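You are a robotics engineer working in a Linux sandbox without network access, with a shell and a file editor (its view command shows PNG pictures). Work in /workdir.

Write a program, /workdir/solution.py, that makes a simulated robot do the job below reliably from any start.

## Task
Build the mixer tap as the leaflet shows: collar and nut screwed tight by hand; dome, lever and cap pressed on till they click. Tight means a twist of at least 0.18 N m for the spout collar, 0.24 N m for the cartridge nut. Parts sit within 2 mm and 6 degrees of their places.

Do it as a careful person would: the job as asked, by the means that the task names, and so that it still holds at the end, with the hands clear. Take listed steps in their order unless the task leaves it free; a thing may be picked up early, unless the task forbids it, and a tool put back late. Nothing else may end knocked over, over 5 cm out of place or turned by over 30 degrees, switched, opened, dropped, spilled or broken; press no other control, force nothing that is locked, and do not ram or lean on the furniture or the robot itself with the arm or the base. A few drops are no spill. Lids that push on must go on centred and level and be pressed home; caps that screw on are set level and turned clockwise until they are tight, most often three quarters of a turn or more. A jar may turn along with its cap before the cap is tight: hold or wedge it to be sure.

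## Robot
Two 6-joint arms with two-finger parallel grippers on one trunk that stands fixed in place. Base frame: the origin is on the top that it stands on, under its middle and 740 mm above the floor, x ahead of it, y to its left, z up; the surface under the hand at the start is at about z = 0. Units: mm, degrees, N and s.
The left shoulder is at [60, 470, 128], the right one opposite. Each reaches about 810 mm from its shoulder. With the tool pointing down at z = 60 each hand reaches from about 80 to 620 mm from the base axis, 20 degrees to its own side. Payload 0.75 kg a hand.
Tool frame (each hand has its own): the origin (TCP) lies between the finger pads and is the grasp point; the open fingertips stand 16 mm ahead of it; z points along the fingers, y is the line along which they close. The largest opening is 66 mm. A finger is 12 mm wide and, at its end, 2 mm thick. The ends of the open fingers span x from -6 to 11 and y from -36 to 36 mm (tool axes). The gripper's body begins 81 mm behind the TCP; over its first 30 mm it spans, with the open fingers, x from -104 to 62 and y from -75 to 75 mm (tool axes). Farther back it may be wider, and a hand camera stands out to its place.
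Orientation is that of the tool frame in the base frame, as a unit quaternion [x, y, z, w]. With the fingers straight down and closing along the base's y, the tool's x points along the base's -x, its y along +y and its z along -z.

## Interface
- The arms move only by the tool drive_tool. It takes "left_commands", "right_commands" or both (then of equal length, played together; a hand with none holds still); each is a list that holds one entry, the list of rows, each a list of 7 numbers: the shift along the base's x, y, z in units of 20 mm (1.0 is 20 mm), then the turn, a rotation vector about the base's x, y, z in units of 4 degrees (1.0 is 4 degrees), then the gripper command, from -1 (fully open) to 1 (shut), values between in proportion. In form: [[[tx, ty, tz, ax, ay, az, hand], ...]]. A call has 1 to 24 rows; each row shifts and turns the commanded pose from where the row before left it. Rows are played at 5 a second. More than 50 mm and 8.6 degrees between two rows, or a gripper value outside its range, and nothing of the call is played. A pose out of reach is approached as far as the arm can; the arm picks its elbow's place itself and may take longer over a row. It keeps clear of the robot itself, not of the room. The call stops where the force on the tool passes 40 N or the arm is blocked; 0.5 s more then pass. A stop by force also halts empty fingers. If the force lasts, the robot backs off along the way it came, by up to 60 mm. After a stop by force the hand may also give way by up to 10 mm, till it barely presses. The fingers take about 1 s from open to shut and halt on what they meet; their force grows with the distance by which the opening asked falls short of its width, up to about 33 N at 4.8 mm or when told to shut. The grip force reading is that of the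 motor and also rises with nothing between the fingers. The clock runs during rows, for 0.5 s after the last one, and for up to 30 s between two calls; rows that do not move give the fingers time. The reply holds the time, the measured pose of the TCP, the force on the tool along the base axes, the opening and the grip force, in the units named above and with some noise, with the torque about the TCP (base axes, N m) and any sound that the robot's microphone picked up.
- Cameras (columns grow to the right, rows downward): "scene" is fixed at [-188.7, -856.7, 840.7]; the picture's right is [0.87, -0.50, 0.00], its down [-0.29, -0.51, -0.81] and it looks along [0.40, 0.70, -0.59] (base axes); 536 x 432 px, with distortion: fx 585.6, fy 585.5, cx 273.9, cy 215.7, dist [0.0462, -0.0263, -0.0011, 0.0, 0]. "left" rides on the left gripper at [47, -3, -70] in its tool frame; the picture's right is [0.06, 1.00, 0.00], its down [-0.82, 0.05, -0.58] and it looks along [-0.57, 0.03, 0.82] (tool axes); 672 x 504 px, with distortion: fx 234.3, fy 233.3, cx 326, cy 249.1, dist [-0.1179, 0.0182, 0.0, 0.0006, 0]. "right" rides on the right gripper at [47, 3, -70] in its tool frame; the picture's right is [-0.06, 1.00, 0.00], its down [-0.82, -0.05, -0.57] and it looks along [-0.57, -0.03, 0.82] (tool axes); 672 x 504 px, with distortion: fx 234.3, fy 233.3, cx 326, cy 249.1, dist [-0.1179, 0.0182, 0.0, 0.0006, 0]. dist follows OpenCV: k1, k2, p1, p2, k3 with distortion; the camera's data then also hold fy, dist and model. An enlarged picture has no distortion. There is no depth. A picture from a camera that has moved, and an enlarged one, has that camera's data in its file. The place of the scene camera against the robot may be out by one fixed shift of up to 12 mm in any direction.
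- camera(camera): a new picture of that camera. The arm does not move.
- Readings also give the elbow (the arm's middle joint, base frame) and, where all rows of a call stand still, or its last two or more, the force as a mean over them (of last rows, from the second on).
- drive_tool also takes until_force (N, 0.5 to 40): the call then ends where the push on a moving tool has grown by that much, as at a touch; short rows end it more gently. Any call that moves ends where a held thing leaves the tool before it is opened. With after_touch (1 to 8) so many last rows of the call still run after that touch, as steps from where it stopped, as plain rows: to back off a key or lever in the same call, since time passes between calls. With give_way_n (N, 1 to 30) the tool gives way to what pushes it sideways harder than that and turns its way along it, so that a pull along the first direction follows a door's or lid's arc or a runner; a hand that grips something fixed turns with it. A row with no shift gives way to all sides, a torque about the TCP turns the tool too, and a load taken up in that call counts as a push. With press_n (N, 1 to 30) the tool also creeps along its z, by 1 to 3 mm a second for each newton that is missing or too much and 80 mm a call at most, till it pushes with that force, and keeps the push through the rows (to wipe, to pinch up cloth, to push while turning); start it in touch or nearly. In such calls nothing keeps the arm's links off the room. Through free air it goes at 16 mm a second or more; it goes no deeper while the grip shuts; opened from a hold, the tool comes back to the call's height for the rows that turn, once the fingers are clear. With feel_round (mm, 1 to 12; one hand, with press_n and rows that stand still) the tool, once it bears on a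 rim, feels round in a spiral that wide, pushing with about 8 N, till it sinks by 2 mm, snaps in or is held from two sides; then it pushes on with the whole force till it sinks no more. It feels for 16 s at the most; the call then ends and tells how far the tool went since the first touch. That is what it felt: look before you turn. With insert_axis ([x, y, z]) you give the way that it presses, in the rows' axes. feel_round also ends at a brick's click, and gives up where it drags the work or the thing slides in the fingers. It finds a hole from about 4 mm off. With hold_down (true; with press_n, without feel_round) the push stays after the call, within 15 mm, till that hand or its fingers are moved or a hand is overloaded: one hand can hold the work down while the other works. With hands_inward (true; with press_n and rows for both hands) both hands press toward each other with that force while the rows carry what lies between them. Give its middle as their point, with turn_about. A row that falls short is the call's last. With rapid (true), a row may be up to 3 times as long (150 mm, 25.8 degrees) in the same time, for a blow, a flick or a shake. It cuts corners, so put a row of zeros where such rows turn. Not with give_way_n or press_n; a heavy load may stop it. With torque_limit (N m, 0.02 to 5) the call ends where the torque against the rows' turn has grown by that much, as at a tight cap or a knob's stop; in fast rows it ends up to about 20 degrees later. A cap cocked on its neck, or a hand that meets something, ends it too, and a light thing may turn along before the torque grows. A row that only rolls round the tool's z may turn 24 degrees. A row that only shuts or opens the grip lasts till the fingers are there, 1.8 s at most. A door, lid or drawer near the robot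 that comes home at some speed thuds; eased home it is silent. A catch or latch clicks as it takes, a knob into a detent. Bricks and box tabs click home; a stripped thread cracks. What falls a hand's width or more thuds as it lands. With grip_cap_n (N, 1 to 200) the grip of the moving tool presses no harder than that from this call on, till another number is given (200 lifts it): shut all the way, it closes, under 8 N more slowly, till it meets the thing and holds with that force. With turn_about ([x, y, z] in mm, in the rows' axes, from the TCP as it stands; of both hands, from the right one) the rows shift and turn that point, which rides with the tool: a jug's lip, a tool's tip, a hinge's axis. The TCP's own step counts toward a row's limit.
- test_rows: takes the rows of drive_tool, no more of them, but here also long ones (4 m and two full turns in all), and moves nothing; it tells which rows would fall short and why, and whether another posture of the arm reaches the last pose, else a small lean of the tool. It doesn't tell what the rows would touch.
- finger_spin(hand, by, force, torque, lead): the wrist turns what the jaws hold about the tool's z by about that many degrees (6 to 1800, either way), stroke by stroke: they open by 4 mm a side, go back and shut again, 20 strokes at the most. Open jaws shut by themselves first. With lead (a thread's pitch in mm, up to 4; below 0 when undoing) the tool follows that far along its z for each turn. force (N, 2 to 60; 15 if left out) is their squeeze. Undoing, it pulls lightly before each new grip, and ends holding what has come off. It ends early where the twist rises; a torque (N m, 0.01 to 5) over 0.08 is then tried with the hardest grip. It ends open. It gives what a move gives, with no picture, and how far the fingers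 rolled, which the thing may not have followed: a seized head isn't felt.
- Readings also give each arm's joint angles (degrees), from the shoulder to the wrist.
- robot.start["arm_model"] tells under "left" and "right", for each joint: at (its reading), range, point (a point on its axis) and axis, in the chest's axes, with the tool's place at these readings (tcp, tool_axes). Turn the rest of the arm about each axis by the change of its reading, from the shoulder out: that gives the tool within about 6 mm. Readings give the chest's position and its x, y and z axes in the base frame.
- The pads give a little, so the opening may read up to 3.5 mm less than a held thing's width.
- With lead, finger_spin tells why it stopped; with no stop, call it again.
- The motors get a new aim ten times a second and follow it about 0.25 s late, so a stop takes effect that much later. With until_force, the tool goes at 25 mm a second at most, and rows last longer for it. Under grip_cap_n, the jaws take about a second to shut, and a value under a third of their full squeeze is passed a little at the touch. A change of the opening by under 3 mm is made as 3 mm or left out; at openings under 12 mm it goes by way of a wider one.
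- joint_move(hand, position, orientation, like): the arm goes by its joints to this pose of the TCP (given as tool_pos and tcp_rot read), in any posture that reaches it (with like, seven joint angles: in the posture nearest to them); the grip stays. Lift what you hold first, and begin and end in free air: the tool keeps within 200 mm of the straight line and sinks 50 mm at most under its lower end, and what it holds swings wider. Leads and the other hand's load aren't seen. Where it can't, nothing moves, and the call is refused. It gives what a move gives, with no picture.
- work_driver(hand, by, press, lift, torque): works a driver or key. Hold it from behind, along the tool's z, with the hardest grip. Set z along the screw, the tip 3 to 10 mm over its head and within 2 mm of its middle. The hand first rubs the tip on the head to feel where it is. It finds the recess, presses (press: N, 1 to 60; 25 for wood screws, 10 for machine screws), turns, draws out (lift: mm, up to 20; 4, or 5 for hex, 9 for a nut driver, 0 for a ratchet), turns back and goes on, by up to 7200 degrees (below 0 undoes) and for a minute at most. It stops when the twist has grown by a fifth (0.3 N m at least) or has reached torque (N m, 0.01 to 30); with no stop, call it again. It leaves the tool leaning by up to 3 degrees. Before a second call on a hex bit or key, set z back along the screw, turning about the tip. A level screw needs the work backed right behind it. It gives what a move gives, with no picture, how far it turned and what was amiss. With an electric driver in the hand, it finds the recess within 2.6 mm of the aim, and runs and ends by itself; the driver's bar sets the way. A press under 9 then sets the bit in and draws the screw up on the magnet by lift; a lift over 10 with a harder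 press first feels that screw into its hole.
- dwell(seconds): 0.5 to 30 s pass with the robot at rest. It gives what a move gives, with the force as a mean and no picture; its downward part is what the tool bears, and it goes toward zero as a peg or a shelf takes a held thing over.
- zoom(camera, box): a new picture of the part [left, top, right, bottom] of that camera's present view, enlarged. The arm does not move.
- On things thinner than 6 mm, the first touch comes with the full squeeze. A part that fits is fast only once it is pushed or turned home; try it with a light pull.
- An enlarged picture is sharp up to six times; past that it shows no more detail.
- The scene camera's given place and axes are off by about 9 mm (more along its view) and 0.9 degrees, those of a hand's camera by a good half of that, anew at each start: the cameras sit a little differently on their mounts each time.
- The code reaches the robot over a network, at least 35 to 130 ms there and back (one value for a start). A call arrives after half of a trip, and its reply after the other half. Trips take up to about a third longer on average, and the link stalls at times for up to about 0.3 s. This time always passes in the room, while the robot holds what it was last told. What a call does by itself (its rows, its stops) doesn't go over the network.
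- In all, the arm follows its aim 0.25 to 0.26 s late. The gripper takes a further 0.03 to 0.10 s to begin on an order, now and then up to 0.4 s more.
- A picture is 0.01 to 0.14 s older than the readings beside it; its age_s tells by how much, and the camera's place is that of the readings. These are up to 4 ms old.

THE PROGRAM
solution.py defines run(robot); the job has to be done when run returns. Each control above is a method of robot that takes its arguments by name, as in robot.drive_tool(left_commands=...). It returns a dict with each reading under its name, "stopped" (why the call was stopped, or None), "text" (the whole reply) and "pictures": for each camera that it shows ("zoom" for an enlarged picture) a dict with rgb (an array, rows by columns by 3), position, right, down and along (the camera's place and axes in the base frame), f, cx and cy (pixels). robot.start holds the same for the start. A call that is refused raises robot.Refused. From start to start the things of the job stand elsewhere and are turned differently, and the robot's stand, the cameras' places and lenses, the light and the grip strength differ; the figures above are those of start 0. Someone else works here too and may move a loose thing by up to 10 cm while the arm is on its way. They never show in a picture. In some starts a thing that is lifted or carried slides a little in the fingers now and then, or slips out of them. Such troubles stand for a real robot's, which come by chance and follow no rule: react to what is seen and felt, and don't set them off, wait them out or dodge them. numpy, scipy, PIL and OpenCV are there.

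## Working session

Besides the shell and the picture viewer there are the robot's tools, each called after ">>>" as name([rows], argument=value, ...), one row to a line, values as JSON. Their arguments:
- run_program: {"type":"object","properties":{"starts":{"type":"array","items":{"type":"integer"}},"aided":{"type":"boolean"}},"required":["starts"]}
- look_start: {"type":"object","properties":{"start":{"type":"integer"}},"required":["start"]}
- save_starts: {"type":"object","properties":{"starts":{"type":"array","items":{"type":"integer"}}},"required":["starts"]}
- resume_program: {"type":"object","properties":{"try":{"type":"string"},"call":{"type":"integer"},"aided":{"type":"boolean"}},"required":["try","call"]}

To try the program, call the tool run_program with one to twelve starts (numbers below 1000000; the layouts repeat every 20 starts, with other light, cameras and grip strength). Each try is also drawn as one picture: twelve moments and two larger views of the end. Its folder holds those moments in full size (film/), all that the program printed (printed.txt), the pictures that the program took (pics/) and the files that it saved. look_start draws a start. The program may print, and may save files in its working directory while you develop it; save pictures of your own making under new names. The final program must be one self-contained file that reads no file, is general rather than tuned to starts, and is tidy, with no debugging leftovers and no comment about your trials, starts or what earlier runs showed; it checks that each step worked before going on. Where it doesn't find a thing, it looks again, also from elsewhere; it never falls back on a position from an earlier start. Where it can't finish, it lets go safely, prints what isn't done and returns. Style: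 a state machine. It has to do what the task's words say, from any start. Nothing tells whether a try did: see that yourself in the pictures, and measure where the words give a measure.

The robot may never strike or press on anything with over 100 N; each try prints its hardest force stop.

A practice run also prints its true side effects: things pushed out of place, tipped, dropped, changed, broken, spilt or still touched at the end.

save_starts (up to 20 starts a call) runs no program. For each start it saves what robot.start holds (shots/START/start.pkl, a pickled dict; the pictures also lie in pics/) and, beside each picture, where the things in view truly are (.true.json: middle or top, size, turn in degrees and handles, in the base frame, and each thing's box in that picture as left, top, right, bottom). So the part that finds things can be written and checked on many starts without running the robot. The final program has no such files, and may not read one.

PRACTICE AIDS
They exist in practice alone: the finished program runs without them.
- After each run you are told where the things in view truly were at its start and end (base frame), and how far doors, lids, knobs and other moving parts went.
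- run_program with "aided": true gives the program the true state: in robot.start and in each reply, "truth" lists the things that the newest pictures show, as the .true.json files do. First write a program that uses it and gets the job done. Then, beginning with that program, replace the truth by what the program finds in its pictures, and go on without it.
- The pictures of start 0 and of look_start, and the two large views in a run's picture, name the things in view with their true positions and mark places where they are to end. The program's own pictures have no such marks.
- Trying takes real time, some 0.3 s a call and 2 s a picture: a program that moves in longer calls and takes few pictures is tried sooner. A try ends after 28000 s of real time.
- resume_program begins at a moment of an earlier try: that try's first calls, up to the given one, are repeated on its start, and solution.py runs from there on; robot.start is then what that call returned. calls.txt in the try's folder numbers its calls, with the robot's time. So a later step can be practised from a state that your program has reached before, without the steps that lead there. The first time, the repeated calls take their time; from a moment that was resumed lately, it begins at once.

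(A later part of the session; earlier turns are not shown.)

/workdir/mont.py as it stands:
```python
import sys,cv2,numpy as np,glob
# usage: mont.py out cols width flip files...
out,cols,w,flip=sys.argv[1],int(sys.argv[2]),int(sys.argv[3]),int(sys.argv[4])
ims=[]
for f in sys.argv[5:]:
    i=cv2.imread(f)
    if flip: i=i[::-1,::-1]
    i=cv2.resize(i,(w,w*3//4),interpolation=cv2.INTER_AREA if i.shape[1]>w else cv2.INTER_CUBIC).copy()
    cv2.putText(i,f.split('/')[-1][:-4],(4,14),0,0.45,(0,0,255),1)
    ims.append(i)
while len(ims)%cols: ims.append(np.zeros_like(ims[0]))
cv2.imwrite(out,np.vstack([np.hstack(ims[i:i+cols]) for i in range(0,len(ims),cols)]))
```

```bash
cd /workdir && cat src/j_handle.py
```

```text
# ---------------------------------------------------------------- choosing grasps and viewpoints

SETTING_LEANS = range(15, 56, 5)
ANY_LEANS = range(-130, 131, 10)
FINGERTIP = np.array([8.0, 0.0, 17.0])
PAD_GRIP = 0.09     # N m about the jaws' line that the pads bear before a part pivots


def is_over_tap(T):
    return size(T[:2, 3]) < 15


def hand_yaw(T):
    return wrap(heading(T[:3, 1]) - 90)


def grasp_pose(T, height, yaw, lean):
    """The tool's pose that holds a part's round wall at a height, with the fingers leaning from its axis."""
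    R = upright_to(T[:3, 2]) @ hand_axes(yaw, lean)
    return pose(carry(T, height * Z) - R @ PAD, R)


def upward(tool):
    """The steepest way that open fingers can take without sweeping over what lies between them."""
    return unit(Z - tool[2, 1] * tool[:3, 1])


def approach_height(part, T, tool):
    """How far above a grasp the fingers are clear of the part's body."""
    return ((carry(T, part.shape.hull) - carry(tool, PAD)) @ upward(tool)).max() + 18


def strain(arm, T):
    """How awkward a pose of the tool is; infinite if the arm can't take it."""
    q = arm.posture(T)
    if q is None:
        return np.inf
    return size([q[3] / 60, max(0, 50 - q[4]) / 20, max(0, q[4] - 95) / 20, q[5] / 90, max(0, arm.stretch(q) - 540) / 30]) ** 2


def crowding(T, opening, solids, least):
    """The cost of the hand's being near things; infinite if it is nearer than least."""
    room = clearance(carry(T, hand_points(opening)), solids)
    return (max(0, least + 5 - room) / 4) ** 2 if room > least else np.inf


def grasps(rig, part, T, leans):
    """The ways to take a part that lies at T, as cost, arm and tool's pose, the cheapest first."""
    beneath = ["board", "table"] + ["slab"] * bool(T[2, 3] > SLAB_TOP - 5)
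    around = rig.obstacles([part.name] + beneath)
    ground, own = [solid for name in beneath for solid in rig.solids[name]], part.solids(T)
    rises = [rise for rise in (0, 1.7, 3.4, 5.1, 6.8) if part.grip + rise * T[2, 2] < part.shape.high + 3]
    found = []
    for lean in leans:
        for yaw in heading(T[:3, 2]) + np.arange(0, 360, 5 if part.overhang else 15):
            tool = grasp_pose(T, part.grip, yaw, lean)
            pivoting = (part.overhang * np.cross(T[:3, 0], Z) @ tool[:3, 1] / PAD_GRIP) ** 2
            if pivoting > 1 or tool[2, 2] > -0.5:
                continue
            points = carry(tool, hand_points(part.opening))
            rise = next((rise for rise in rises if clearance(points + rise * Z, ground) > 1.5), None)
            if rise is None:
                continue
            tool = raised(tool, rise)
            above = approach_height(part, T, tool)
            path = [shifted(tool, share * above * upward(tool)) for share in (0, 0.3, 0.6, 1)]
            cost = (between(tool[:3, 2], -Z) / 35) ** 2 + (between(tool[:3, 1], Z) - 90) ** 2 / 400 + rise / 4 + 4 * pivoting
            cost += max(crowding(step, part.opening, around + own, 1) for step in path)
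            if cost < np.inf and not is_over_tap(T):
                cost += min(6, max(crowding(raised(tool, up), 0, rig.tap_solids(), 8) for up in (70, 130)))
            for arm in rig.arms if cost < np.inf else ():
                failures = sum(by is arm and np.abs(gap(tool, failed)).max() < 22 for by, failed in part.failed_grasps)
                if failures < 2 and strain(arm, raised(path[-1], max(0, part.lift - above) + 15)) < np.inf:
                    found.append((cost + strain(arm, tool) + 8 * failures, arm, tool))
    return sorted((one for one in found if one[0] < np.inf), key=lambda one: one[0])


def setting_turn(arm, part, held):
    """The cost and the best angle for setting on the tap a part that is held so in the tool."""
    rig = arm.rig
    solids = (rig.solids["slab"] + rig.solids["leaflet"] + [drum(min(18, part.width / 2 - 6), SLAB_TOP, COLUMN_TOP)]
              + [solid for other in rig.parts if other.mounted for solid in other.solids()[1:]])
    inward = bearing(arm, np.zeros(3)) - hand_yaw(inverse(held))
    turns = [] if part.has_bar else list(inward + np.arange(-45, 46, 15))
    options = []
    for turn in turns + [part.turn] * (part.turn is not None):
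        tools = [part.at(height, turn) @ inverse(held) for height in (part.clear + 22, part.seat)]
        cost = sum(strain(arm, tool) + crowding(tool, part.width, solids, 0.5) for tool in tools) / 2
        amiss = 0 if part.turn is None else abs(wrap(turn - part.turn))
        options.append((cost + (amiss > 1) + amiss / 120, turn))
    return min(options)


def plan_grasp(rig, part, T):
    """The arm and the tool's pose to take a part with, so that it can go straight on the tap; else None."""
    least, best = np.inf, None
    for cost, arm, tool in grasps(rig, part, T, SETTING_LEANS):
        held = inverse(tool) @ T
        if cost < least - 0.5:
            bar_hidden = part.shape is LEVER and held[0, 0] > -0.3
            cost += setting_turn(arm, part, held)[0] + 5 * bar_hidden
        if cost < least - 0.5:
            cost += sum(min(2, setting_turn(arm, part, turned(held, sag * Y, PAD))[0] / 8) for sag in (-6, -3, 6))
        if cost < least - 0.5:
            least, best = cost, (arm, tool)
    return best


def unhandiness(rig, part, T, solids):
    """The cost of the plainest grasp that takes a part from T straight to the tap."""
    costs, lying = [20.0], tilt(T) > 45
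    for arm in rig.arms:
        if lying and part.has_bar and T[2, 1] * arm.shoulder[1] < 0:
            continue
        yaw = heading(T[:3, 2]) if lying else bearing(arm, T[:3, 3] * (not part.has_bar)) + heading(T[:3, 0]) * part.has_bar
        tool = grasp_pose(T, part.grip, yaw, 48 if lying else 28)
        cost = strain(arm, tool)
        costs.append(cost if cost == np.inf else cost + crowding(tool, part.opening, solids, 5))
    return min(costs)


def resting_places(rig, part):
    """Free places on the board for a part, upright or on its side, with their costs and the handiest first."""
    solids, places = rig.obstacles([part.name, "board", "table"]), []
    for up in [Y] + [-Y] * part.has_bar + [Z] * (part.shape is not SPOUT):
        for spot in level_grid(-120, 120, -360, 360, BOARD_TOP, 40).reshape(-1, 3):
            for yaw in range(0, 360, 30) if clearance(spot + 10 * Z, solids) > 25 else ():
                place = pose(spot, rot(yaw * Z) @ upright_to(up).T)
                place = raised(place, BOARD_TOP - carry(place, part.shape.skin)[:, 2].min())
                points = carry(place, part.shape.skin)
                room = min(clearance(points, solids), 15 + (BOARD_HALF - np.abs(points[:, :2])).min())
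                if room > 20:
                    places.append((unhandiness(rig, part, place, solids) + 100 / room, place))
    return sorted(places, key=lambda one: one[0])


def laying_ways(arm, part, held, places, most):
    """The cheapest ways to set down at one of these places a part that is held so, as cost and tool's pose."""
    solids, ways = arm.rig.obstacles([part.name]), []
    if not part.has_bar:
        held = held @ pose(R=rot((heading(-held[2]) - 90) * Z))
    for cost, place in places:
        tool = place @ inverse(held)
        if len(ways) == most and cost > ways[-1][0]:
            break
        cost += strain(arm, tool) if tool[2, 2] < -0.5 else np.inf
        if cost < np.inf:
            fall = np.clip(BOARD_TOP + 2 - carry(tool, hand_points(part.opening))[:, 2].min(), 0, 10)
            tool, cost = raised(tool, fall), cost + fall / 2
            cost += crowding(tool, part.opening, solids, 1) + crowding(raised(tool, 30), part.opening, solids, 14)
        if cost < np.inf and all(strain(arm, turned(raised(tool, 40), way * Z, place[:3, 3])) < np.inf for way in (-8, 8)):
            ways = sorted(ways + [(cost, tool)], key=lambda one: one[0])[:most]
    return ways


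def plan_shift(rig, part):
    """The arm and the tool's pose to take a part with, so that it can be laid down more handily; else None."""
    places, least, best = resting_places(rig, part), np.inf, None
    for cost, arm, tool in grasps(rig, part, part.T, ANY_LEANS)[:30]:
        worthwhile = [one for one in places if one[0] < least - cost - 0.5]
        for further, _ in laying_ways(arm, part, inverse(tool) @ part.T, worthwhile, 1):
            if cost + further < least:
                least, best = cost + further, (arm, tool)
    return best


def plan_push(rig, part):
    """The arm, the pose of its shut fingers in a part's bore or behind it, and their way to push it free; else None."""
    points, middle = carry(part.T, part.shape.skin), carry(part.T, part.shape.core)
    floor = carry(part.T, part.shape.hull)[:, 2].min()
    around = [solid for solid in rig.obstacles([part.name]) if solid.skin(50.0)[:, 2].max() > floor + 5]
    bore = part.shape.section[:, 0].min() * (abs(part.T[2, 2]) > 0.8)
    least, best = np.inf, None
    for way in map(along, range(0, 360, 20)):
        tip = middle * [1, 1, 0] + (floor + 5) * Z + (bore == 0) * (((points - middle) @ way).min() - 12) * way
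        shift, own = (25 + (bore or 12)) * way, [] if bore else part.solids()
        cost = sum(max(0, 25 - clearance(points + step * way, around)) for step in (4, 12, 25)) / 2
        cost += (np.abs(middle + 45 * way)[:2] - BOARD_HALF).clip(0).sum() / 4 - 4 * abs(way @ part.T[:3, 2])
        for R in (hand_axes(yaw, lean) for yaw in range(0, 360, 30) for lean in (5, 25) if cost < least):
            tool = pose(tip - R @ FINGERTIP, R)
            cramped = crowding(tool, 0, around + own, 1) + crowding(shifted(tool, shift), 0, around, 1)
            for arm in rig.arms if cost + cramped < least else ():
                total = cost + cramped + sum(strain(arm, T) for T in (raised(tool, 60), shifted(tool, shift)))
                if total < least:
                    least, best = total, (arm, tool, shift)
    return best


def viewpoint(arm, target, distance, lean=20, yaw=0):
    """A posture from which this hand's camera has the target in clear view; None if there is none."""
    solids, options = arm.rig.obstacles() + arm.other.solids(), []
    for leaning in (10, 20, 30, 40, 50):
        for aside in (0, -30, 30, -60, 60):
            for farther in (0, 50, 100):
                T = arm.facing(target, distance + farther, bearing(arm, target) + aside, leaning)
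                q = arm.posture(T)
                if q is not None and clearance(arm.outline(q), solids) > 20:
                    hidden = not unhidden((T @ arm.mount)[:3, 3], target, [s for s in solids if s.distance(target) > 8])
                    options.append((strain(arm, T) / 3 + abs(leaning - lean) / 15 + abs(aside - yaw) / 30
                                    + farther / 40 + 5 * hidden, q))
                    break
    return next((q for _, q in sorted(options, key=lambda option: option[0])[:6] if arm.route(q) is not None), None)


# ---------------------------------------------------------------- looking closely at a part

GOOD_FIT = 0.42


def close_views(arm, part, T, margin):
    """An enlarged picture of a part's body, and a whole one if it has a bar."""
    frame = (carry(T, part.shape.turned.skin)[::3, None] + margin * SIX_WAYS).reshape(-1, 3)
    return [arm.close_up(frame)] + ([arm.picture()] if part.has_bar else [])


def refit(part, views, T, screens=()):
    """The fit of a part that should be very near T."""
    shape = part.shape if part.has_bar else part.shape.turned
    return Fit(shape, views, T, (1.5, 1.5, 1.5, 3, 3, 2 if part.has_bar else 0.01), screens)


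def fit_anew(part, views, T, screens):
    """The fit of a part that is only roughly at T."""
    fit = pinpoint(part.shape, views[:1], T, screens)
    if part.has_bar:
        return Fit(part.shape, views, swung(part.shape, fit.T, views[1:])[1], (0.7, 0.7, 0.7, 1.5, 1.5, 3), screens)
    return fit


def fit_from_sides(part, looks, T, screens):
    """The fit of a part that is roughly at T to looks from several sides, each an enlarged and a whole picture.

    It gives the pose as the last look has it, and the mean of the looks' scores.
    """
    closes, wholes = zip(*looks)
    T = Fit(part.shape.turned, closes, T, (2.5, 2.5, 2.5, 7, 7, 0.01), screens).T
    if part.has_bar:
        T = swung(part.shape, T, wholes)[1]
    fits = [refit(part, look[:1 + part.has_bar], T, screens) for look in looks]
    say('    sides', carry(T, part.shape.core).round(), round(tilt(T)), [(round(fit.score, 2), fit.count) for fit in fits])
    fits[-1].score = sum(fit.score * fit.count for fit in fits) / (sum(fit.count for fit in fits) + 30)
    return fits[-1]


def fit_any_way_up(part, looks, guesses, screens):
    """The best fit to looks from several sides, from these rough poses or the best of them turned over."""
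    best = max((fit_from_sides(part, looks, guess, screens) for guess in guesses), key=lambda fit: fit.score)
    if part.is_symmetric:
        return best
    return max(best, fit_from_sides(part, looks, part.shape.flipped(best.T), screens), key=lambda fit: fit.score)


def every_way_up(part, looks, T, screens):
    """The few poses, of all with the part's middle where T has it, that agree best with looks from several sides."""
    closes, middle = [close for close, _ in looks], carry(T, part.shape.core)
    poses = [pose(middle - R @ part.shape.core, R) for R in map(upright_to, directions(28, 90 if part.is_symmetric else 180))]
    fits = [Fit(part.shape.turned, closes, guess, (2, 2, 2, 9, 9, 0.01), screens) for guess in poses]
    return [fit.T for fit in sorted(fits, key=lambda fit: -fit.score)[:3]]


def find_on_tap(arm, part, heights):
    """The best fit of a part on the tap's axis, tried at these heights, from new pictures."""
    rig = arm.rig
    screens = [solid for solid in rig.tap_solids() if solid not in rig.solids[part.name]]
    views = close_views(arm, part, part.at(np.mean(heights)), 10 + np.ptp(heights) / 2)
    turn = heading(part.T[:3, 0]) if part.shape is CARTRIDGE else None
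    fit = max((refit(part, views, part.at(height, turn), screens) for height in heights), key=lambda one: one.score)
    if part.shape is CARTRIDGE:
        fit.T = keyed(fit.T, views[0], 0.22)
    say('   on tap', part.name, round(fit.score, 2), fit.count, gap(fit.T, part.at(part.seat)))
    return fit


def find_near(arm, part, T, screens):
    """The fit of a part that should be at T, from new pictures; it is sought more widely if it isn't."""
    views = close_views(arm, part, T, 12)
    fit = refit(part, views, T, screens)
    say('   refit', part.name, round(fit.score, 2), fit.count, gap(fit.T, T))
    for other in (refit(part, views, fit.T @ pose(R=rot(turn * Z)), screens) for turn in (-8, 8) if part.has_bar):
        fit = other if other.score > fit.score + 0.04 else fit
    if fit.score < GOOD_FIT + 0.05:
        fit = max(fit, fit_anew(part, views, T, screens), key=lambda one: one.score)
        say('   anew', round(fit.score, 2), fit.count, gap(fit.T, T))
    if part.shape is CARTRIDGE:
        fit.T = keyed(fit.T, views[0])
    return fit


def find_in_hand(arm, part):
    """The fit of the part that a hand holds; it is sought all along the pads, in case it has slid."""
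    tool, screens = arm.tool, arm.rig.tap_solids()
    fit = find_near(arm, part, tool @ arm.held, screens)
    if fit.score > GOOD_FIT + 0.04:
        return fit
    views = close_views(arm, part, tool @ arm.held, 30)[:1]
    slid = [shifted(turned(arm.held, pivot * Y, PAD), [x, 0, z])
            for x in (-14, -7, 0, 7, 14) for z in (-7, 0, 7, 14, 21) for pivot in (0, -20, 20)]
    fits = [Fit(part.shape.turned, views, tool @ held, (2.5, 2.5, 2.5, 7, 7, 0.01), screens)
            for held in slid if part.shape.solids[0].distance(carry(inverse(held), PAD)) < 4]
    other = find_near(arm, part, max(fits + [fit], key=lambda one: one.score * one.count / (one.count + 20)).T, screens)
    say('   slid?', len(fits), round(other.score, 2), gap(other.T, tool @ arm.held))
    return other if other.score > fit.score + 0.05 else fit
```

```bash
cd /workdir && cat ofl.py t61.py && cat src/h_parts.py
```

```text
"""dev: offline job from a checkpoint: job,state=load(run, call, name)"""
import os,sys,glob
os.chdir('/tmp')
for f in sorted(glob.glob('/workdir/src/*.py')): exec(compile(open(f).read(),f,'exec'))
os.chdir('/workdir'); say=print
class Stub:
    class Refused(Exception): pass
    start={}; log=[]
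def load(run,n,name=None):
    return restore(Stub(),run,n,name)
_RUNS={}
def view(run,i,job=None):
    """the picture of call i of a whole (not resumed) run"""
    if run not in _RUNS:
        d='/workdir/runs/'+run; log=pickle.load(open(d+'/log.pkl','rb')); S=pickle.load(open(d+'/state.pkl','rb'))['views']
        files=sorted(glob.glob(d+'/pics/*.png'),key=lambda f:int(os.path.basename(f).split('_')[0])); pics=[(j,k,p) for j,(n,kw,r) in enumerate(log) for k,p in r['pictures'].items()]; M={}
        for kind in ('left','right','zoom'):
            fs=[f for f in files if f.endswith(f'_{kind}.png')]; ps=[x for x in pics if x[1]==kind]
            for f,(j,k,p) in zip(fs[::-1],ps[::-1]):
                if j in S: M[j]=(f,p,S[j])
        _RUNS[run]=M,log
    f,p,st=_RUNS[run][0][i]; p=dict(p); p['rgb']=cv2.imread(f)[:,:,::-1].copy(); v=View(p,st['T']); v.file,v.tool,v.q,v.st=f,st['tool'],st['q'],st
    v.free=clear_of_fingers(v,st['tool'],st['opening'],1.0)
    if job: v.arm=next(a for a in job.rig.arms if a.hand==st['hand'])
    return v
def calls(run,a,b):
    view(run,min(pickle.load(open(f'/workdir/runs/{run}/state.pkl','rb'))['views'])) if run not in _RUNS else 0
    return [i for i in sorted(_RUNS[run][0]) if a<i<=b]
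def draw(v,shape,T,screens=(),name=None):
    im=v.rgb[:,:,::-1].copy()
    for u in v.pixels(visible_edges(shape,T,v,list(screens))[0]): cv2.circle(im,tuple(np.round(u).astype(int)),1,(0,255,0),-1)
    if name: cv2.imwrite(name,im)
    return im
from ofl import *
import sys
run=sys.argv[1]
fs=[view(run,i).file for i in calls(run,int(sys.argv[2]),int(sys.argv[3]))]
print(calls(run,int(sys.argv[2]),int(sys.argv[3])))
os.system(f'python mont.py v/m.png {sys.argv[4]} {sys.argv[5]} 0 '+' '.join(fs))


# ---------------------------------------------------------------- the parts

def tube(inner, outer, bottom, top, chamfer):
    return [(inner + chamfer, bottom), (outer, bottom), (outer, top - chamfer), (outer - chamfer, top),
            (inner + chamfer, top), (inner, top - chamfer), (inner, bottom + chamfer)]


RING = Shape(tube(22.4, 26, 0, 5, 0.8))
SPOUT = Shape(tube(22.4, 26, 0, 48, 1.0),
              [rod(10.6, [-26, 0, 21.1], [-154, 0, 67]), drum(13.5, 46, 79.5).placed(pose(-159.7 * X)),
               drum(10.5, 79.5, 83.5).placed(pose(-159.7 * X))])
COLLAR = Shape(tube(22.4, 26.1, 0, 14, 0.9))
CARTRIDGE = Shape([(0, 4.7), (17.5, 4.7), (17.5, 39), (12, 39), (12, 63.4), (0, 63.4)],
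                  [box([-4.3, -4.3, 63.4], [4.3, 4.3, 87])])
NUT = Shape([(12.4, 0), (17.4, 0), (17.4, 11.3), (20.6, 11.3), (20.6, 21.2), (19.8, 22), (13.4, 22), (12.4, 21)])
DOME = Shape([(23.3, 0), (26, 0), (26, 12), (25.7, 14.1), (24.9, 16), (23.7, 17.7), (22, 18.9), (20.1, 19.7), (18, 20),
              (13.6, 20), (13.6, 17.4), (23.3, 17.4)])
LEVER = Shape([(0, 0), (19, 0), (19, 24.5), (17, 26.5), (4.85, 26.5), (4.85, 20), (0, 20)],
              [Solid(pose([-58.4, 0, 29], rot(12 * Y)), [44, 7.9, 3], False)])
CAP = Shape([(0, -4.6), (3.8, -4.6), (4.5, -3.9), (4.5, 0), (9.5, 0), (9.5, 7.9), (8, 9.4), (0, 9.4)])
NEST = Shape([(18.5, 4), (19, 4), (19, 12), (18.5, 12)], skip=[(19, 4), (19, 12)])


class Part:
    """A part, with what the leaflet says of it and where it is believed to be.

    heights are those of its own origin on the tap's axis: clear of the tap, where it meets the
    close fit, where the hand leaves it, and when it is home. Each of its holds, the best first, is
    the height on it where the pads go (grip), its width there and the opening to pass round it.
    turn is the angle to set it at (None if that is free), lift the way up off its holder, stand the
    height of that holder, overhang the moment of its weight about its y (N m), and push the force
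    (N) that it bears on the way in without tipping in the fingers.
    """

    def __init__(self, name, shape, heights, holds, turn=None, lift=20.0, stand=0.0, tint="grey",
                 overhang=0.0, push=3.0, twist=None, tip_gap=None):
        self.name, self.shape, self.holds = name, shape, holds
        self.grip, self.width, self.opening = holds[0]
        self.clear, self.entry, self.rest, self.seat = heights
        self.turn, self.lift, self.stand, self.tint, self.overhang = turn, lift, stand, tint, overhang
        self.push, self.twist, self.tip_gap = push, twist, tip_gap
        self.T, self.leads, self.failed_grasps, self.wound = None, [], [], 0.0
        self.fallen = self.mounted = self.fastened = self.done = False

    @property
    def has_bar(self):
        return self.shape in (SPOUT, LEVER)

    @property
    def is_symmetric(self):
        return self.shape in (RING, COLLAR)

    def next_lead(self):
        return self.leads.pop(0) if self.leads else None

    def solids(self, T=None):
        return [solid.placed(self.T if T is None else T) for solid in self.shape.solids]

    def at(self, height, turn=None):
        """Its pose on the tap's axis."""
        return pose(height * Z, rot(((self.turn or 0.0) if turn is None else turn) * Z))


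def leaflet_parts():
    """The parts in the leaflet's order; twist is the torque asked of a thread, tip_gap the opening to press with.

    The spout is set a little anticlockwise, since the collar takes it along at the end of its thread.
    """
    ring_holds = [(2.5, 52, 66), (2.5, 52, 59)]
    return [Part("lower slide ring", RING, (163, 163, 98, 91), ring_holds, stand=12),
            Part("spout", SPOUT, (163, 163, 96, 96), [(42.5, 52, 61)], turn=6, lift=62, overhang=0.25),
            Part("upper slide ring", RING, (163, 163, 151, 144), ring_holds, stand=12),
            Part("collar", COLLAR, (163, 163, 153, 149), [(9.5, 52, 66), (9.5, 52, 59)], twist=0.18),
            Part("cartridge", CARTRIDGE, (163, 159, 118, 114), [(60, 24, 40), (22, 35, 49), (58, 24, 32)],
                 turn=-90, stand=5, tint="blue"),
            Part("nut", NUT, (200.5, 177, 157, 153.3), [(19, 41, 57), (19, 41, 48)], tint="brass", twist=0.24),
            Part("dome", DOME, (200.5, 175, 164.5, 162.5), [(9.5, 52, 66), (9.5, 52, 59)], tip_gap=29),
            Part("lever", LEVER, (200.5, 200.5, 185, 183.2), [(14, 38, 54), (14, 38, 45), (6, 38, 46)],
                 turn=0, lift=35, push=8, tip_gap=12),
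            Part("cap", CAP, (214.5, 214.5, 211.7, 210), [(6.5, 19, 35), (6.5, 19, 26)], stand=7.5, push=6, tip_gap=4)]
```

```bash
cd /workdir && for r in runs/043_* runs/045_*; do echo "$r $(grep -c 'slab not made out' $r/log.txt) $(grep -c 'tap moved' $r/log.txt) | $(grep '   top ' $r/log.txt | cut -c8-60 | tr '\n' ';' | cut -c1-420)"; done
```

```text
runs/043_start340 0 40 | 
runs/043_start341 1 40 | collar 0.53 187 [-0.61  0.69  0.6 ];
runs/043_start342 1 43 | collar 0.53 188 [-0.62  0.29 -0.27];
runs/043_start343 3 40 | upper slide ring 0.52 146 [-0.47 -0.38  0.12];collar 0.53 191 [-0.46 -0.82  0.83];nut 0.58 105 [-0.7  -0.78  0.12];
runs/043_start344 1 39 | 
runs/043_start345 4 42 | collar 0.0 0 [0. 0. 0.];collar 0.58 155 [ 2.32 -2.41  3.8 ];collar 0.58 170 [0.41 0.81 5.44];
runs/043_start346 0 8 | 
runs/043_start347 7 40 | collar 0.0 0 [0. 0. 0.];collar 0.52 199 [ 0.12 -0.51  0.25];nut 0.63 107 [-0.6  -1.03  0.2 ];lever 0.6 140 [-0.09  0.23  0.01];
runs/043_start348 4 40 | collar 0.51 187 [-0.69  0.86  0.83];collar 0.53 198 [ 0.34 -0.87  0.01];
runs/043_start349 0 44 | 
runs/043_start351 1 40 | dome 0.51 86 [ 0.06  0.74 -0.51];
runs/043_start357 2 41 | collar 0.51 184 [-0.02 -0.09  0.39];
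runs/045_start1007 8 41 | collar 0.0 0 [0. 0. 0.];nut 0.57 89 [-1.6  -0.58  0.25];nut 0.56 158 [-7.62  1.03  2.81];nut 0.39 103 [ 3.14 -4.27  0.58];nut 0.38 164 [ 2.59 -6.07  3.39];nut 0.39 156 [ 2.71 -5.74  2.58];nut 0.41 158 [ 4.5 -4.6  2.7];
runs/045_start352 0 41 | 
runs/045_start353 2 39 | 
runs/045_start354 0 40 | 
runs/045_start355 0 41 | 
runs/045_start356 0 42 | 
runs/045_start358 1 40 | 
runs/045_start359 3 37 | spout 0.52 172 [ 0.15  0.07 -1.18];upper slide ring 0.5 148 [-0.54 -0.43 -0.06];
runs/045_start367 6 41 | collar 0.0 0 [0. 0. 0.];nut 0.62 100 [-0.72 -1.29 -0.14];
runs/045_start377 3 42 | collar 0.5 113 [ 0.43 -0.17 -0.41];
```

```bash
cd /workdir && cat src/d_room.py && cat src/g_shape.py
```

```text
# ---------------------------------------------------------------- keeping clear of things

OPEN = 66.0
BOARD_TOP = 12.0
BOARD_HALF = np.array([160.0, 400.0])
COLUMN_TOP = 163.0


class Solid:
    """A box or a cylinder along its own z."""

    def __init__(self, T, half, is_round):
        self.T, self.half, self.is_round = T, np.array(half, float), is_round

    def placed(self, T):
        return Solid(T @ self.T, self.half, self.is_round)

    def distance(self, points):
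        p = np.abs((points - self.T[:3, 3]) @ self.T[:3, :3])
        if self.is_round:
            p = np.stack([np.hypot(p[..., 0], p[..., 1]), p[..., 2]], -1)
        p = p - self.half
        return np.linalg.norm(np.maximum(p, 0), axis=-1) + np.minimum(p.max(-1), 0)

    def lines(self, eye):
        """The ends of the edges: a box's twelve, or a cylinder's sides from an eye and chords of its top."""
        if self.is_round:
            seen = carry(inverse(self.T), eye)
            angle = np.degrees(np.arccos(min(1.0, self.half[0] / size(seen[:2]))))
            ends = [[self.half[0] * along(heading(seen) + side * angle) + end * self.half[1] * Z for end in (-1, 1)]
                    for side in (-1, 1)]
            ends += [[self.half[0] * along(a + b) + self.half[1] * Z for b in (0, 18)] for a in range(0, 360, 18)]
        else:
            ends = [[np.roll([end, a, b], k) * self.half for end in (-1, 1)]
                    for k in range(3) for a in (-1, 1) for b in (-1, 1)]
        return carry(self.T, ends)

    def skin(self, step=12.0):
        """Points spread over the surface."""
        spans = [np.linspace(-h, h, int(2 * h / step) + 2) for h in self.half]
        if self.is_round:
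            angles = np.linspace(0, 360, int(6.3 * self.half[0] / step) + 6, endpoint=False)
            points = [self.half[0] * along(a) + z * Z for a in angles for z in spans[1]]
        else:
            points = np.stack(np.meshgrid(*spans), -1).reshape(-1, 3)
            points = points[(np.abs(points) == self.half).any(1)]
        return carry(self.T, points)


def box(low, high):
    return Solid(pose(np.add(low, high) / 2), np.subtract(high, low) / 2, False)


def drum(radius, bottom, top):
    return Solid(pose((bottom + top) / 2 * Z), [radius, (top - bottom) / 2], True)


def upright_to(axis):
    """The least turn that takes z to this axis."""
    return rot(unit(np.cross(Z, axis) + 1e-9 * X) * between(Z, axis))


def rod(radius, a, b):
    run = np.subtract(b, a)
    return Solid(pose(np.add(a, b) / 2, upright_to(run)), [radius, size(run) / 2], True)


def clearance(points, solids):
    return min((solid.distance(points).min() for solid in solids), default=np.inf)


def finger_section(z, opening):
    """A finger's span in x and y of the tool, at a depth z."""
    back = np.minimum(17.0 - z, 62.0)
    return (-1.5 - 0.39 * back, 8.5 + 0.35 * back,
            opening / 2 + 0.08 * back, opening / 2 + 3.0 + 0.40 * back)


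HAND_BODY = [box([-30, -75, -125], [30, 75, -81]), box([35, -12, -95], [62, 12, -62]),
             box([-104, -28, -150], [-30, 28, -90]), box([-30, -35, -230], [30, 35, -125])]
BODY_POINTS = np.concatenate([solid.skin(22.0) for solid in HAND_BODY])


def hand_points(opening):
    points = []
    for z in (17, 9, 0, -10, -20, -32, -45, -62):
        x0, x1, y0, y1 = finger_section(z, opening)
        points += [[x, side * y, z] for x in (x0, (x0 + x1) / 2, x1) for y in (y0, y1) for side in (-1, 1)]
    return np.vstack([points, BODY_POINTS])


def clear_of_fingers(view, tool, opening, margin):
    """The mask of the pixels that the camera's own hand does not cover."""
    height, width = view.free.shape
    pixels = np.stack(np.meshgrid(np.arange(1.5, width, 4), np.arange(1.5, height, 4)), -1)
    rays, eye = view.rays(pixels) @ tool[:3, :3], carry(inverse(tool), view.eye)
    covered = rays[..., 2] < 0.16
    for z in np.arange(17.0 + margin, eye[2] + 4, -1.5):
        x, y = np.moveaxis(eye[:2] + rays[..., :2] * (z - eye[2]) / np.maximum(rays[..., 2:], 0.16), -1, 0)
        x0, x1, y0, y1 = finger_section(min(z, 17.0), opening)
        covered |= (x > x0 - margin) & (x < x1 + margin) & (np.abs(y) > y0 - margin) & (np.abs(y) < y1 + margin)
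    free = cv2.resize((~covered).astype(np.uint8), (width, height), interpolation=cv2.INTER_NEAREST)
    return cv2.erode(free, np.ones((5, 5)), borderValue=0)


# ---------------------------------------------------------------- fitting a part's edges to pictures

class Shape:
    """The edges of a part: a turned body (its section as radius, height) and rods or bars on it."""

    def __init__(self, section, extras=(), skip=()):
        self.section, self.extras = np.array(section, float), list(extras)
        runs = np.roll(self.section, -1, 0) - self.section
        bends = np.array([between(np.r_[a, 0], np.r_[b, 0]) for a, b in zip(np.roll(runs, 1, 0), runs)])
        self.circles = [(r, z) for (r, z), bend in zip(self.section, bends) if bend > 30 and r > 1 and (r, z) not in skip]
        self.walls = [(a + share * run, unit([run[1], -run[0]])) for a, run in zip(self.section, runs) if run[1] > 0
                      for share in (np.arange(int(size(run) / 2.5) + 1) + 0.5) / (int(size(run) / 2.5) + 1)]
        self.radius, self.low, self.high = self.section[:, 0].max(), self.section[:, 1].min(), self.section[:, 1].max()
        body = np.zeros((int(10 * (self.high - self.low)) + 21, int(10 * self.radius) + 21), np.uint8)
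        outline = np.round((self.section - [0, self.low]) * 10 + 10).astype(np.int32)
        self.body = cv2.erode(cv2.fillPoly(body, [outline], 1), np.ones((3, 3)))
        self.solids = [drum(self.radius, self.low, self.high)] + self.extras
        self.skin = np.vstack([solid.skin(10.0) for solid in self.solids])
        self.core = (self.low + self.high) / 2 * Z
        self.reach = np.linalg.norm(self.skin - self.core, axis=1).max()
        self.hull = np.array([r * along(angle) + z * Z for r, z in self.section for angle in range(0, 360, 20)])
        rim = self.section[self.section[:, 1] == self.high, 0]
        wall = self.section[self.section[:, 0] > self.radius - 0.2, 1]
        self.waist = (wall.min() + wall.max()) / 2 * Z
        # spots on the body and spots beside it, as seen from above and as seen along its x
        self.top = np.array([[r * along(angle) + self.high * Z for angle in range(0, 360, 20)]
                             for r in (max(rim.mean(), rim.max() - 3), self.radius + 4)])
        self.flank = np.array([[(0, side * r, z) for side in (-1, 1) for z in np.linspace(wall.min() + 2, wall.max() - 2, 9)]
                               for r in (0.6 * self.radius, self.radius + 5)])
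        self.pivot = (self.high if self.high < 30 else self.core[2]) * Z
        self.turned = Shape(section, skip=skip) if extras else self
        self.sketches = {}

    def stepped(self, T, step):
        """A pose after a small shift and turn along the part's own axes."""
        return T @ shifted(turned(np.eye(4), step[3:], self.pivot), step[:3])

    def flipped(self, T):
        """The pose with the widest wall in the same place, but the other way up."""
        return T @ pose(2 * self.waist, rot(180 * X))

    def contains(self, points):
        row = np.clip((points[..., 2] - self.low) * 10 + 10.5, 0, self.body.shape[0] - 1).astype(int)
        column = np.clip(np.hypot(points[..., 0], points[..., 1]) * 10 + 10.5, 12, self.body.shape[1] - 1).astype(int)
        return np.any([self.body[row, column] > 0] + [extra.distance(points) < -0.3 for extra in self.extras], 0)

    def edges(self, eye):
        """Points on the edges that show from an eye in the part's own frame, and their normals."""
        points, runs = [], []
        for r, z in self.circles:
            angles = np.radians(np.linspace(0, 360, int(2 * r) + 8, endpoint=False))
            points.append(np.c_[r * np.cos(angles), r * np.sin(angles), np.full_like(angles, z)])
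            runs.append(np.c_[-np.sin(angles), np.cos(angles), 0 * angles])
        for (r, z), (out, up) in self.walls:
            cosine = (r - up * (eye[2] - z) / out) / (size(eye[:2]) + 1e-9)
            for angle in np.degrees(np.arccos(cosine)) * np.array([-1, 1]) if abs(cosine) < 1 else ():
                way = along(heading(eye) + angle)
                points.append([r * way + z * Z])
                runs.append([np.cross(out * way + up * Z, eye - r * way - z * Z)])
        for extra in self.extras:
            for a, b in extra.lines(eye):
                shares = np.linspace(0.04, 0.96, int(size(b - a) / 3) + 2)
                points.append(a + np.outer(shares, b - a))
                runs.append(np.tile(b - a, (len(shares), 1)))
        points, runs = np.vstack(points), np.vstack(runs)
        rays = unit(eye - points)
        shown = ~self.contains(points[:, None] + rays[:, None] * np.geomspace(0.4, 90, 44)[:, None]).any(1)
        return points[shown], unit(np.cross(runs, rays))[shown]

    def sketch(self, eye):
        """Fewer and rougher edges of a turned body, which are kept for eyes at the same angle to it."""
        angle = 3 * round(between(eye - self.core, Z) / 3)
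        if angle not in self.sketches:
            points, normals = self.edges(self.core + 350 * rot(angle * Y) @ Z)
            some = np.linspace(0, len(points) - 1, min(90, len(points))).astype(int)
            self.sketches[angle] = points[some], normals[some]
        R = rot(heading(eye) * Z)
        return [vectors @ R.T for vectors in self.sketches[angle]]


def visible_edges(shape, T, view, screens):
    """The part's edges that neither the fingers nor other solids hide from a view."""
    points, normals = shape.edges(carry(inverse(T), view.eye))
    points, normals = carry(T, points), normals @ T[:3, :3].T
    shown = view.shows(view.pixels(points))
    if screens:
        samples = points[:, None] + unit(view.eye - points)[:, None] * np.geomspace(2, 120, 24)[:, None]
        for solid in screens:
            shown &= solid.distance(samples).min(1) > 0
    return points[shown], normals[shown]


def edge_strength(view, points, normals, offsets):
    """How sharp an edge the picture has at each offset along the normals, from 0 to 1."""
    runs = unit(np.cross(normals, view.eye - points))
    pixel = size(view.eye - points.mean(0)) / view.f[0]
    step = offsets[1] - offsets[0]
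    extra = int(np.ceil(4 * pixel / step)) + 1
    line = points[:, None] + normals[:, None] * (offsets[0] + step * np.arange(-extra, len(offsets) + extra))[:, None]
    colours = sum(view.read(view.tones, view.pixels(line + runs[:, None] * s)) for s in (-0.8, -0.27, 0.27, 0.8)) / 4
    fine, broad = (gaussian_filter1d(colours, max(0.5, width * pixel / step), 1, order=1) for width in (0.7, 2.0))
    sharp = np.maximum(np.linalg.norm(fine, axis=-1) - np.linalg.norm(broad, axis=-1), 0)[:, extra:-extra] * pixel / step
    return sharp / (sharp + 0.012)


class Evidence:
    """The edges that pictures have near those of a part in a supposed pose."""

    def __init__(self, shape, views, T, span, screens):
        self.step = max(0.08, span / 50)
        self.offsets = np.arange(-span, span, self.step)
        found = [(view, *visible_edges(shape, T, view, screens)) for view in views]
        found = [(points, normals, edge_strength(view, points, normals, self.offsets))
                 for view, points, normals in found if len(points) > 5]
        self.count = sum(len(points) for points, _, _ in found)
        if found:
            points, normals, self.strength = (np.vstack(column) for column in zip(*found))
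            points, normals = carry(inverse(T), points) - shape.pivot, normals @ T[:3, :3]
            self.slopes = np.c_[normals, np.radians(np.cross(points, normals))]

    def _look_up(self, table, steps):
        cells = np.round((steps @ self.slopes.T - self.offsets[0]) / self.step).astype(int)
        return table[np.arange(self.count), np.clip(cells, 0, len(self.offsets) - 1)]

    def draw_in(self, steps, widths, before, spread):
        """Lets each of many small changes of the pose settle on the nearest edges."""
        squares = (self.slopes[:, :, None] * self.slopes[:, None]).reshape(-1, 36)
        for width in widths:
            mass, moment = (gaussian_filter1d(self.strength * factor, width / self.step, 1, mode="constant") * 2.5 * width
                            for factor in (1, self.offsets))
            aims, weights = moment / (mass + 1e-9), mass / (mass + 0.08) / (3 * width) ** 2
            for _ in range(3):
                weight = self._look_up(weights, steps)
                pull = (weight * self._look_up(aims, steps)) @ self.slopes - before / spread ** 2
                steps = np.linalg.solve((weight @ squares).reshape(-1, 6, 6) + np.diag(spread ** -2), pull[..., None])[..., 0]
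        return steps

    def scores(self, steps):
        near = maximum_filter1d(self.strength, 2 * round(0.3 / self.step) + 1, 1)
        return self._look_up(near, steps).mean(1) - near.mean() / 2


class Fit:
    """The pose near a guess at which a part's edges agree best with the pictures.

    spread tells how far off the guess may be along each of its own axes (mm) and about it (degrees).
    """

    def __init__(self, shape, views, guess, spread=(2, 2, 2, 3, 3, 3), screens=()):
        self.T, self.score, self.count = guess, 0.0, 0
        spread = np.array(spread, float)
        reach = spread[:3].max() + np.radians(spread[3:].max()) * shape.radius / 2
        evidence = Evidence(shape, views, guess, 2.5 * reach + 1.5, screens)
        if not evidence.count:
            return
        chance, steps, best = np.random.default_rng(0), np.zeros((1, 6)), -np.inf
        for scatter, width in ((1.1, max(0.6, reach / 4)), (0.7, 0.7), (0.6, 0.5), (0.4, 0.5)):
            tries = steps[chance.integers(len(steps), size=160)] + chance.normal(size=(160, 6)) * spread * scatter
            steps = evidence.draw_in(np.vstack([steps, tries]), np.geomspace(width, 0.35, 3), np.zeros(6), 2 * spread)
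            merits, kept = evidence.scores(steps) - 0.004 * np.square(steps / spread).sum(1), []
            for _ in range(6):
                kept.append(steps[merits.argmax()])
                merits[np.abs((steps - kept[-1]) @ evidence.slopes.T).mean(1) < 0.3] = -np.inf
            steps = np.array(kept)
        for total in steps[:3]:
            T = shape.stepped(guess, total)
            for widths in ((0.6, 0.45, 0.35), (0.3, 0.25)):
                close = Evidence(shape, views, T, 3.0, screens)
                if not close.count:
                    break
                step = close.draw_in(np.zeros((1, 6)), widths, total, 2 * spread)
                T, total, score = shape.stepped(T, step[0]), total + step[0], float(close.scores(step)[0])
            else:
                merit = score - 0.004 * np.square(total / spread).sum()
                if merit > best:
                    self.T, self.score, self.count, best = T, score, close.count, merit


def pinpoint(shape, views, guess, screens):
    """The fit of a turned body from a rough guess."""
    fits = []
    for axis in directions(20, 20):
        T = guess @ turned(np.eye(4), rotvec(upright_to(axis)), shape.core)
        fits.append(Fit(shape.turned, views, T, (2.5, 2.5, 2.5, 7, 7, 0.01), screens))
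        if fits[-1].score > 0.55:
            break
    return Fit(shape.turned, views, max(fits, key=lambda fit: fit.score).T, (1, 1, 1.5, 3, 3, 0.01), screens)
```

```bash
cd /workdir && export OMP_NUM_THREADS=1 OPENBLAS_NUM_THREADS=1 && python t61.py 045_start1007 655 686 5 400
```

```text
[656, 657, 658, 661, 662, 663, 664, 666, 667, 668, 669, 671, 672, 681, 683, 685, 686]
```

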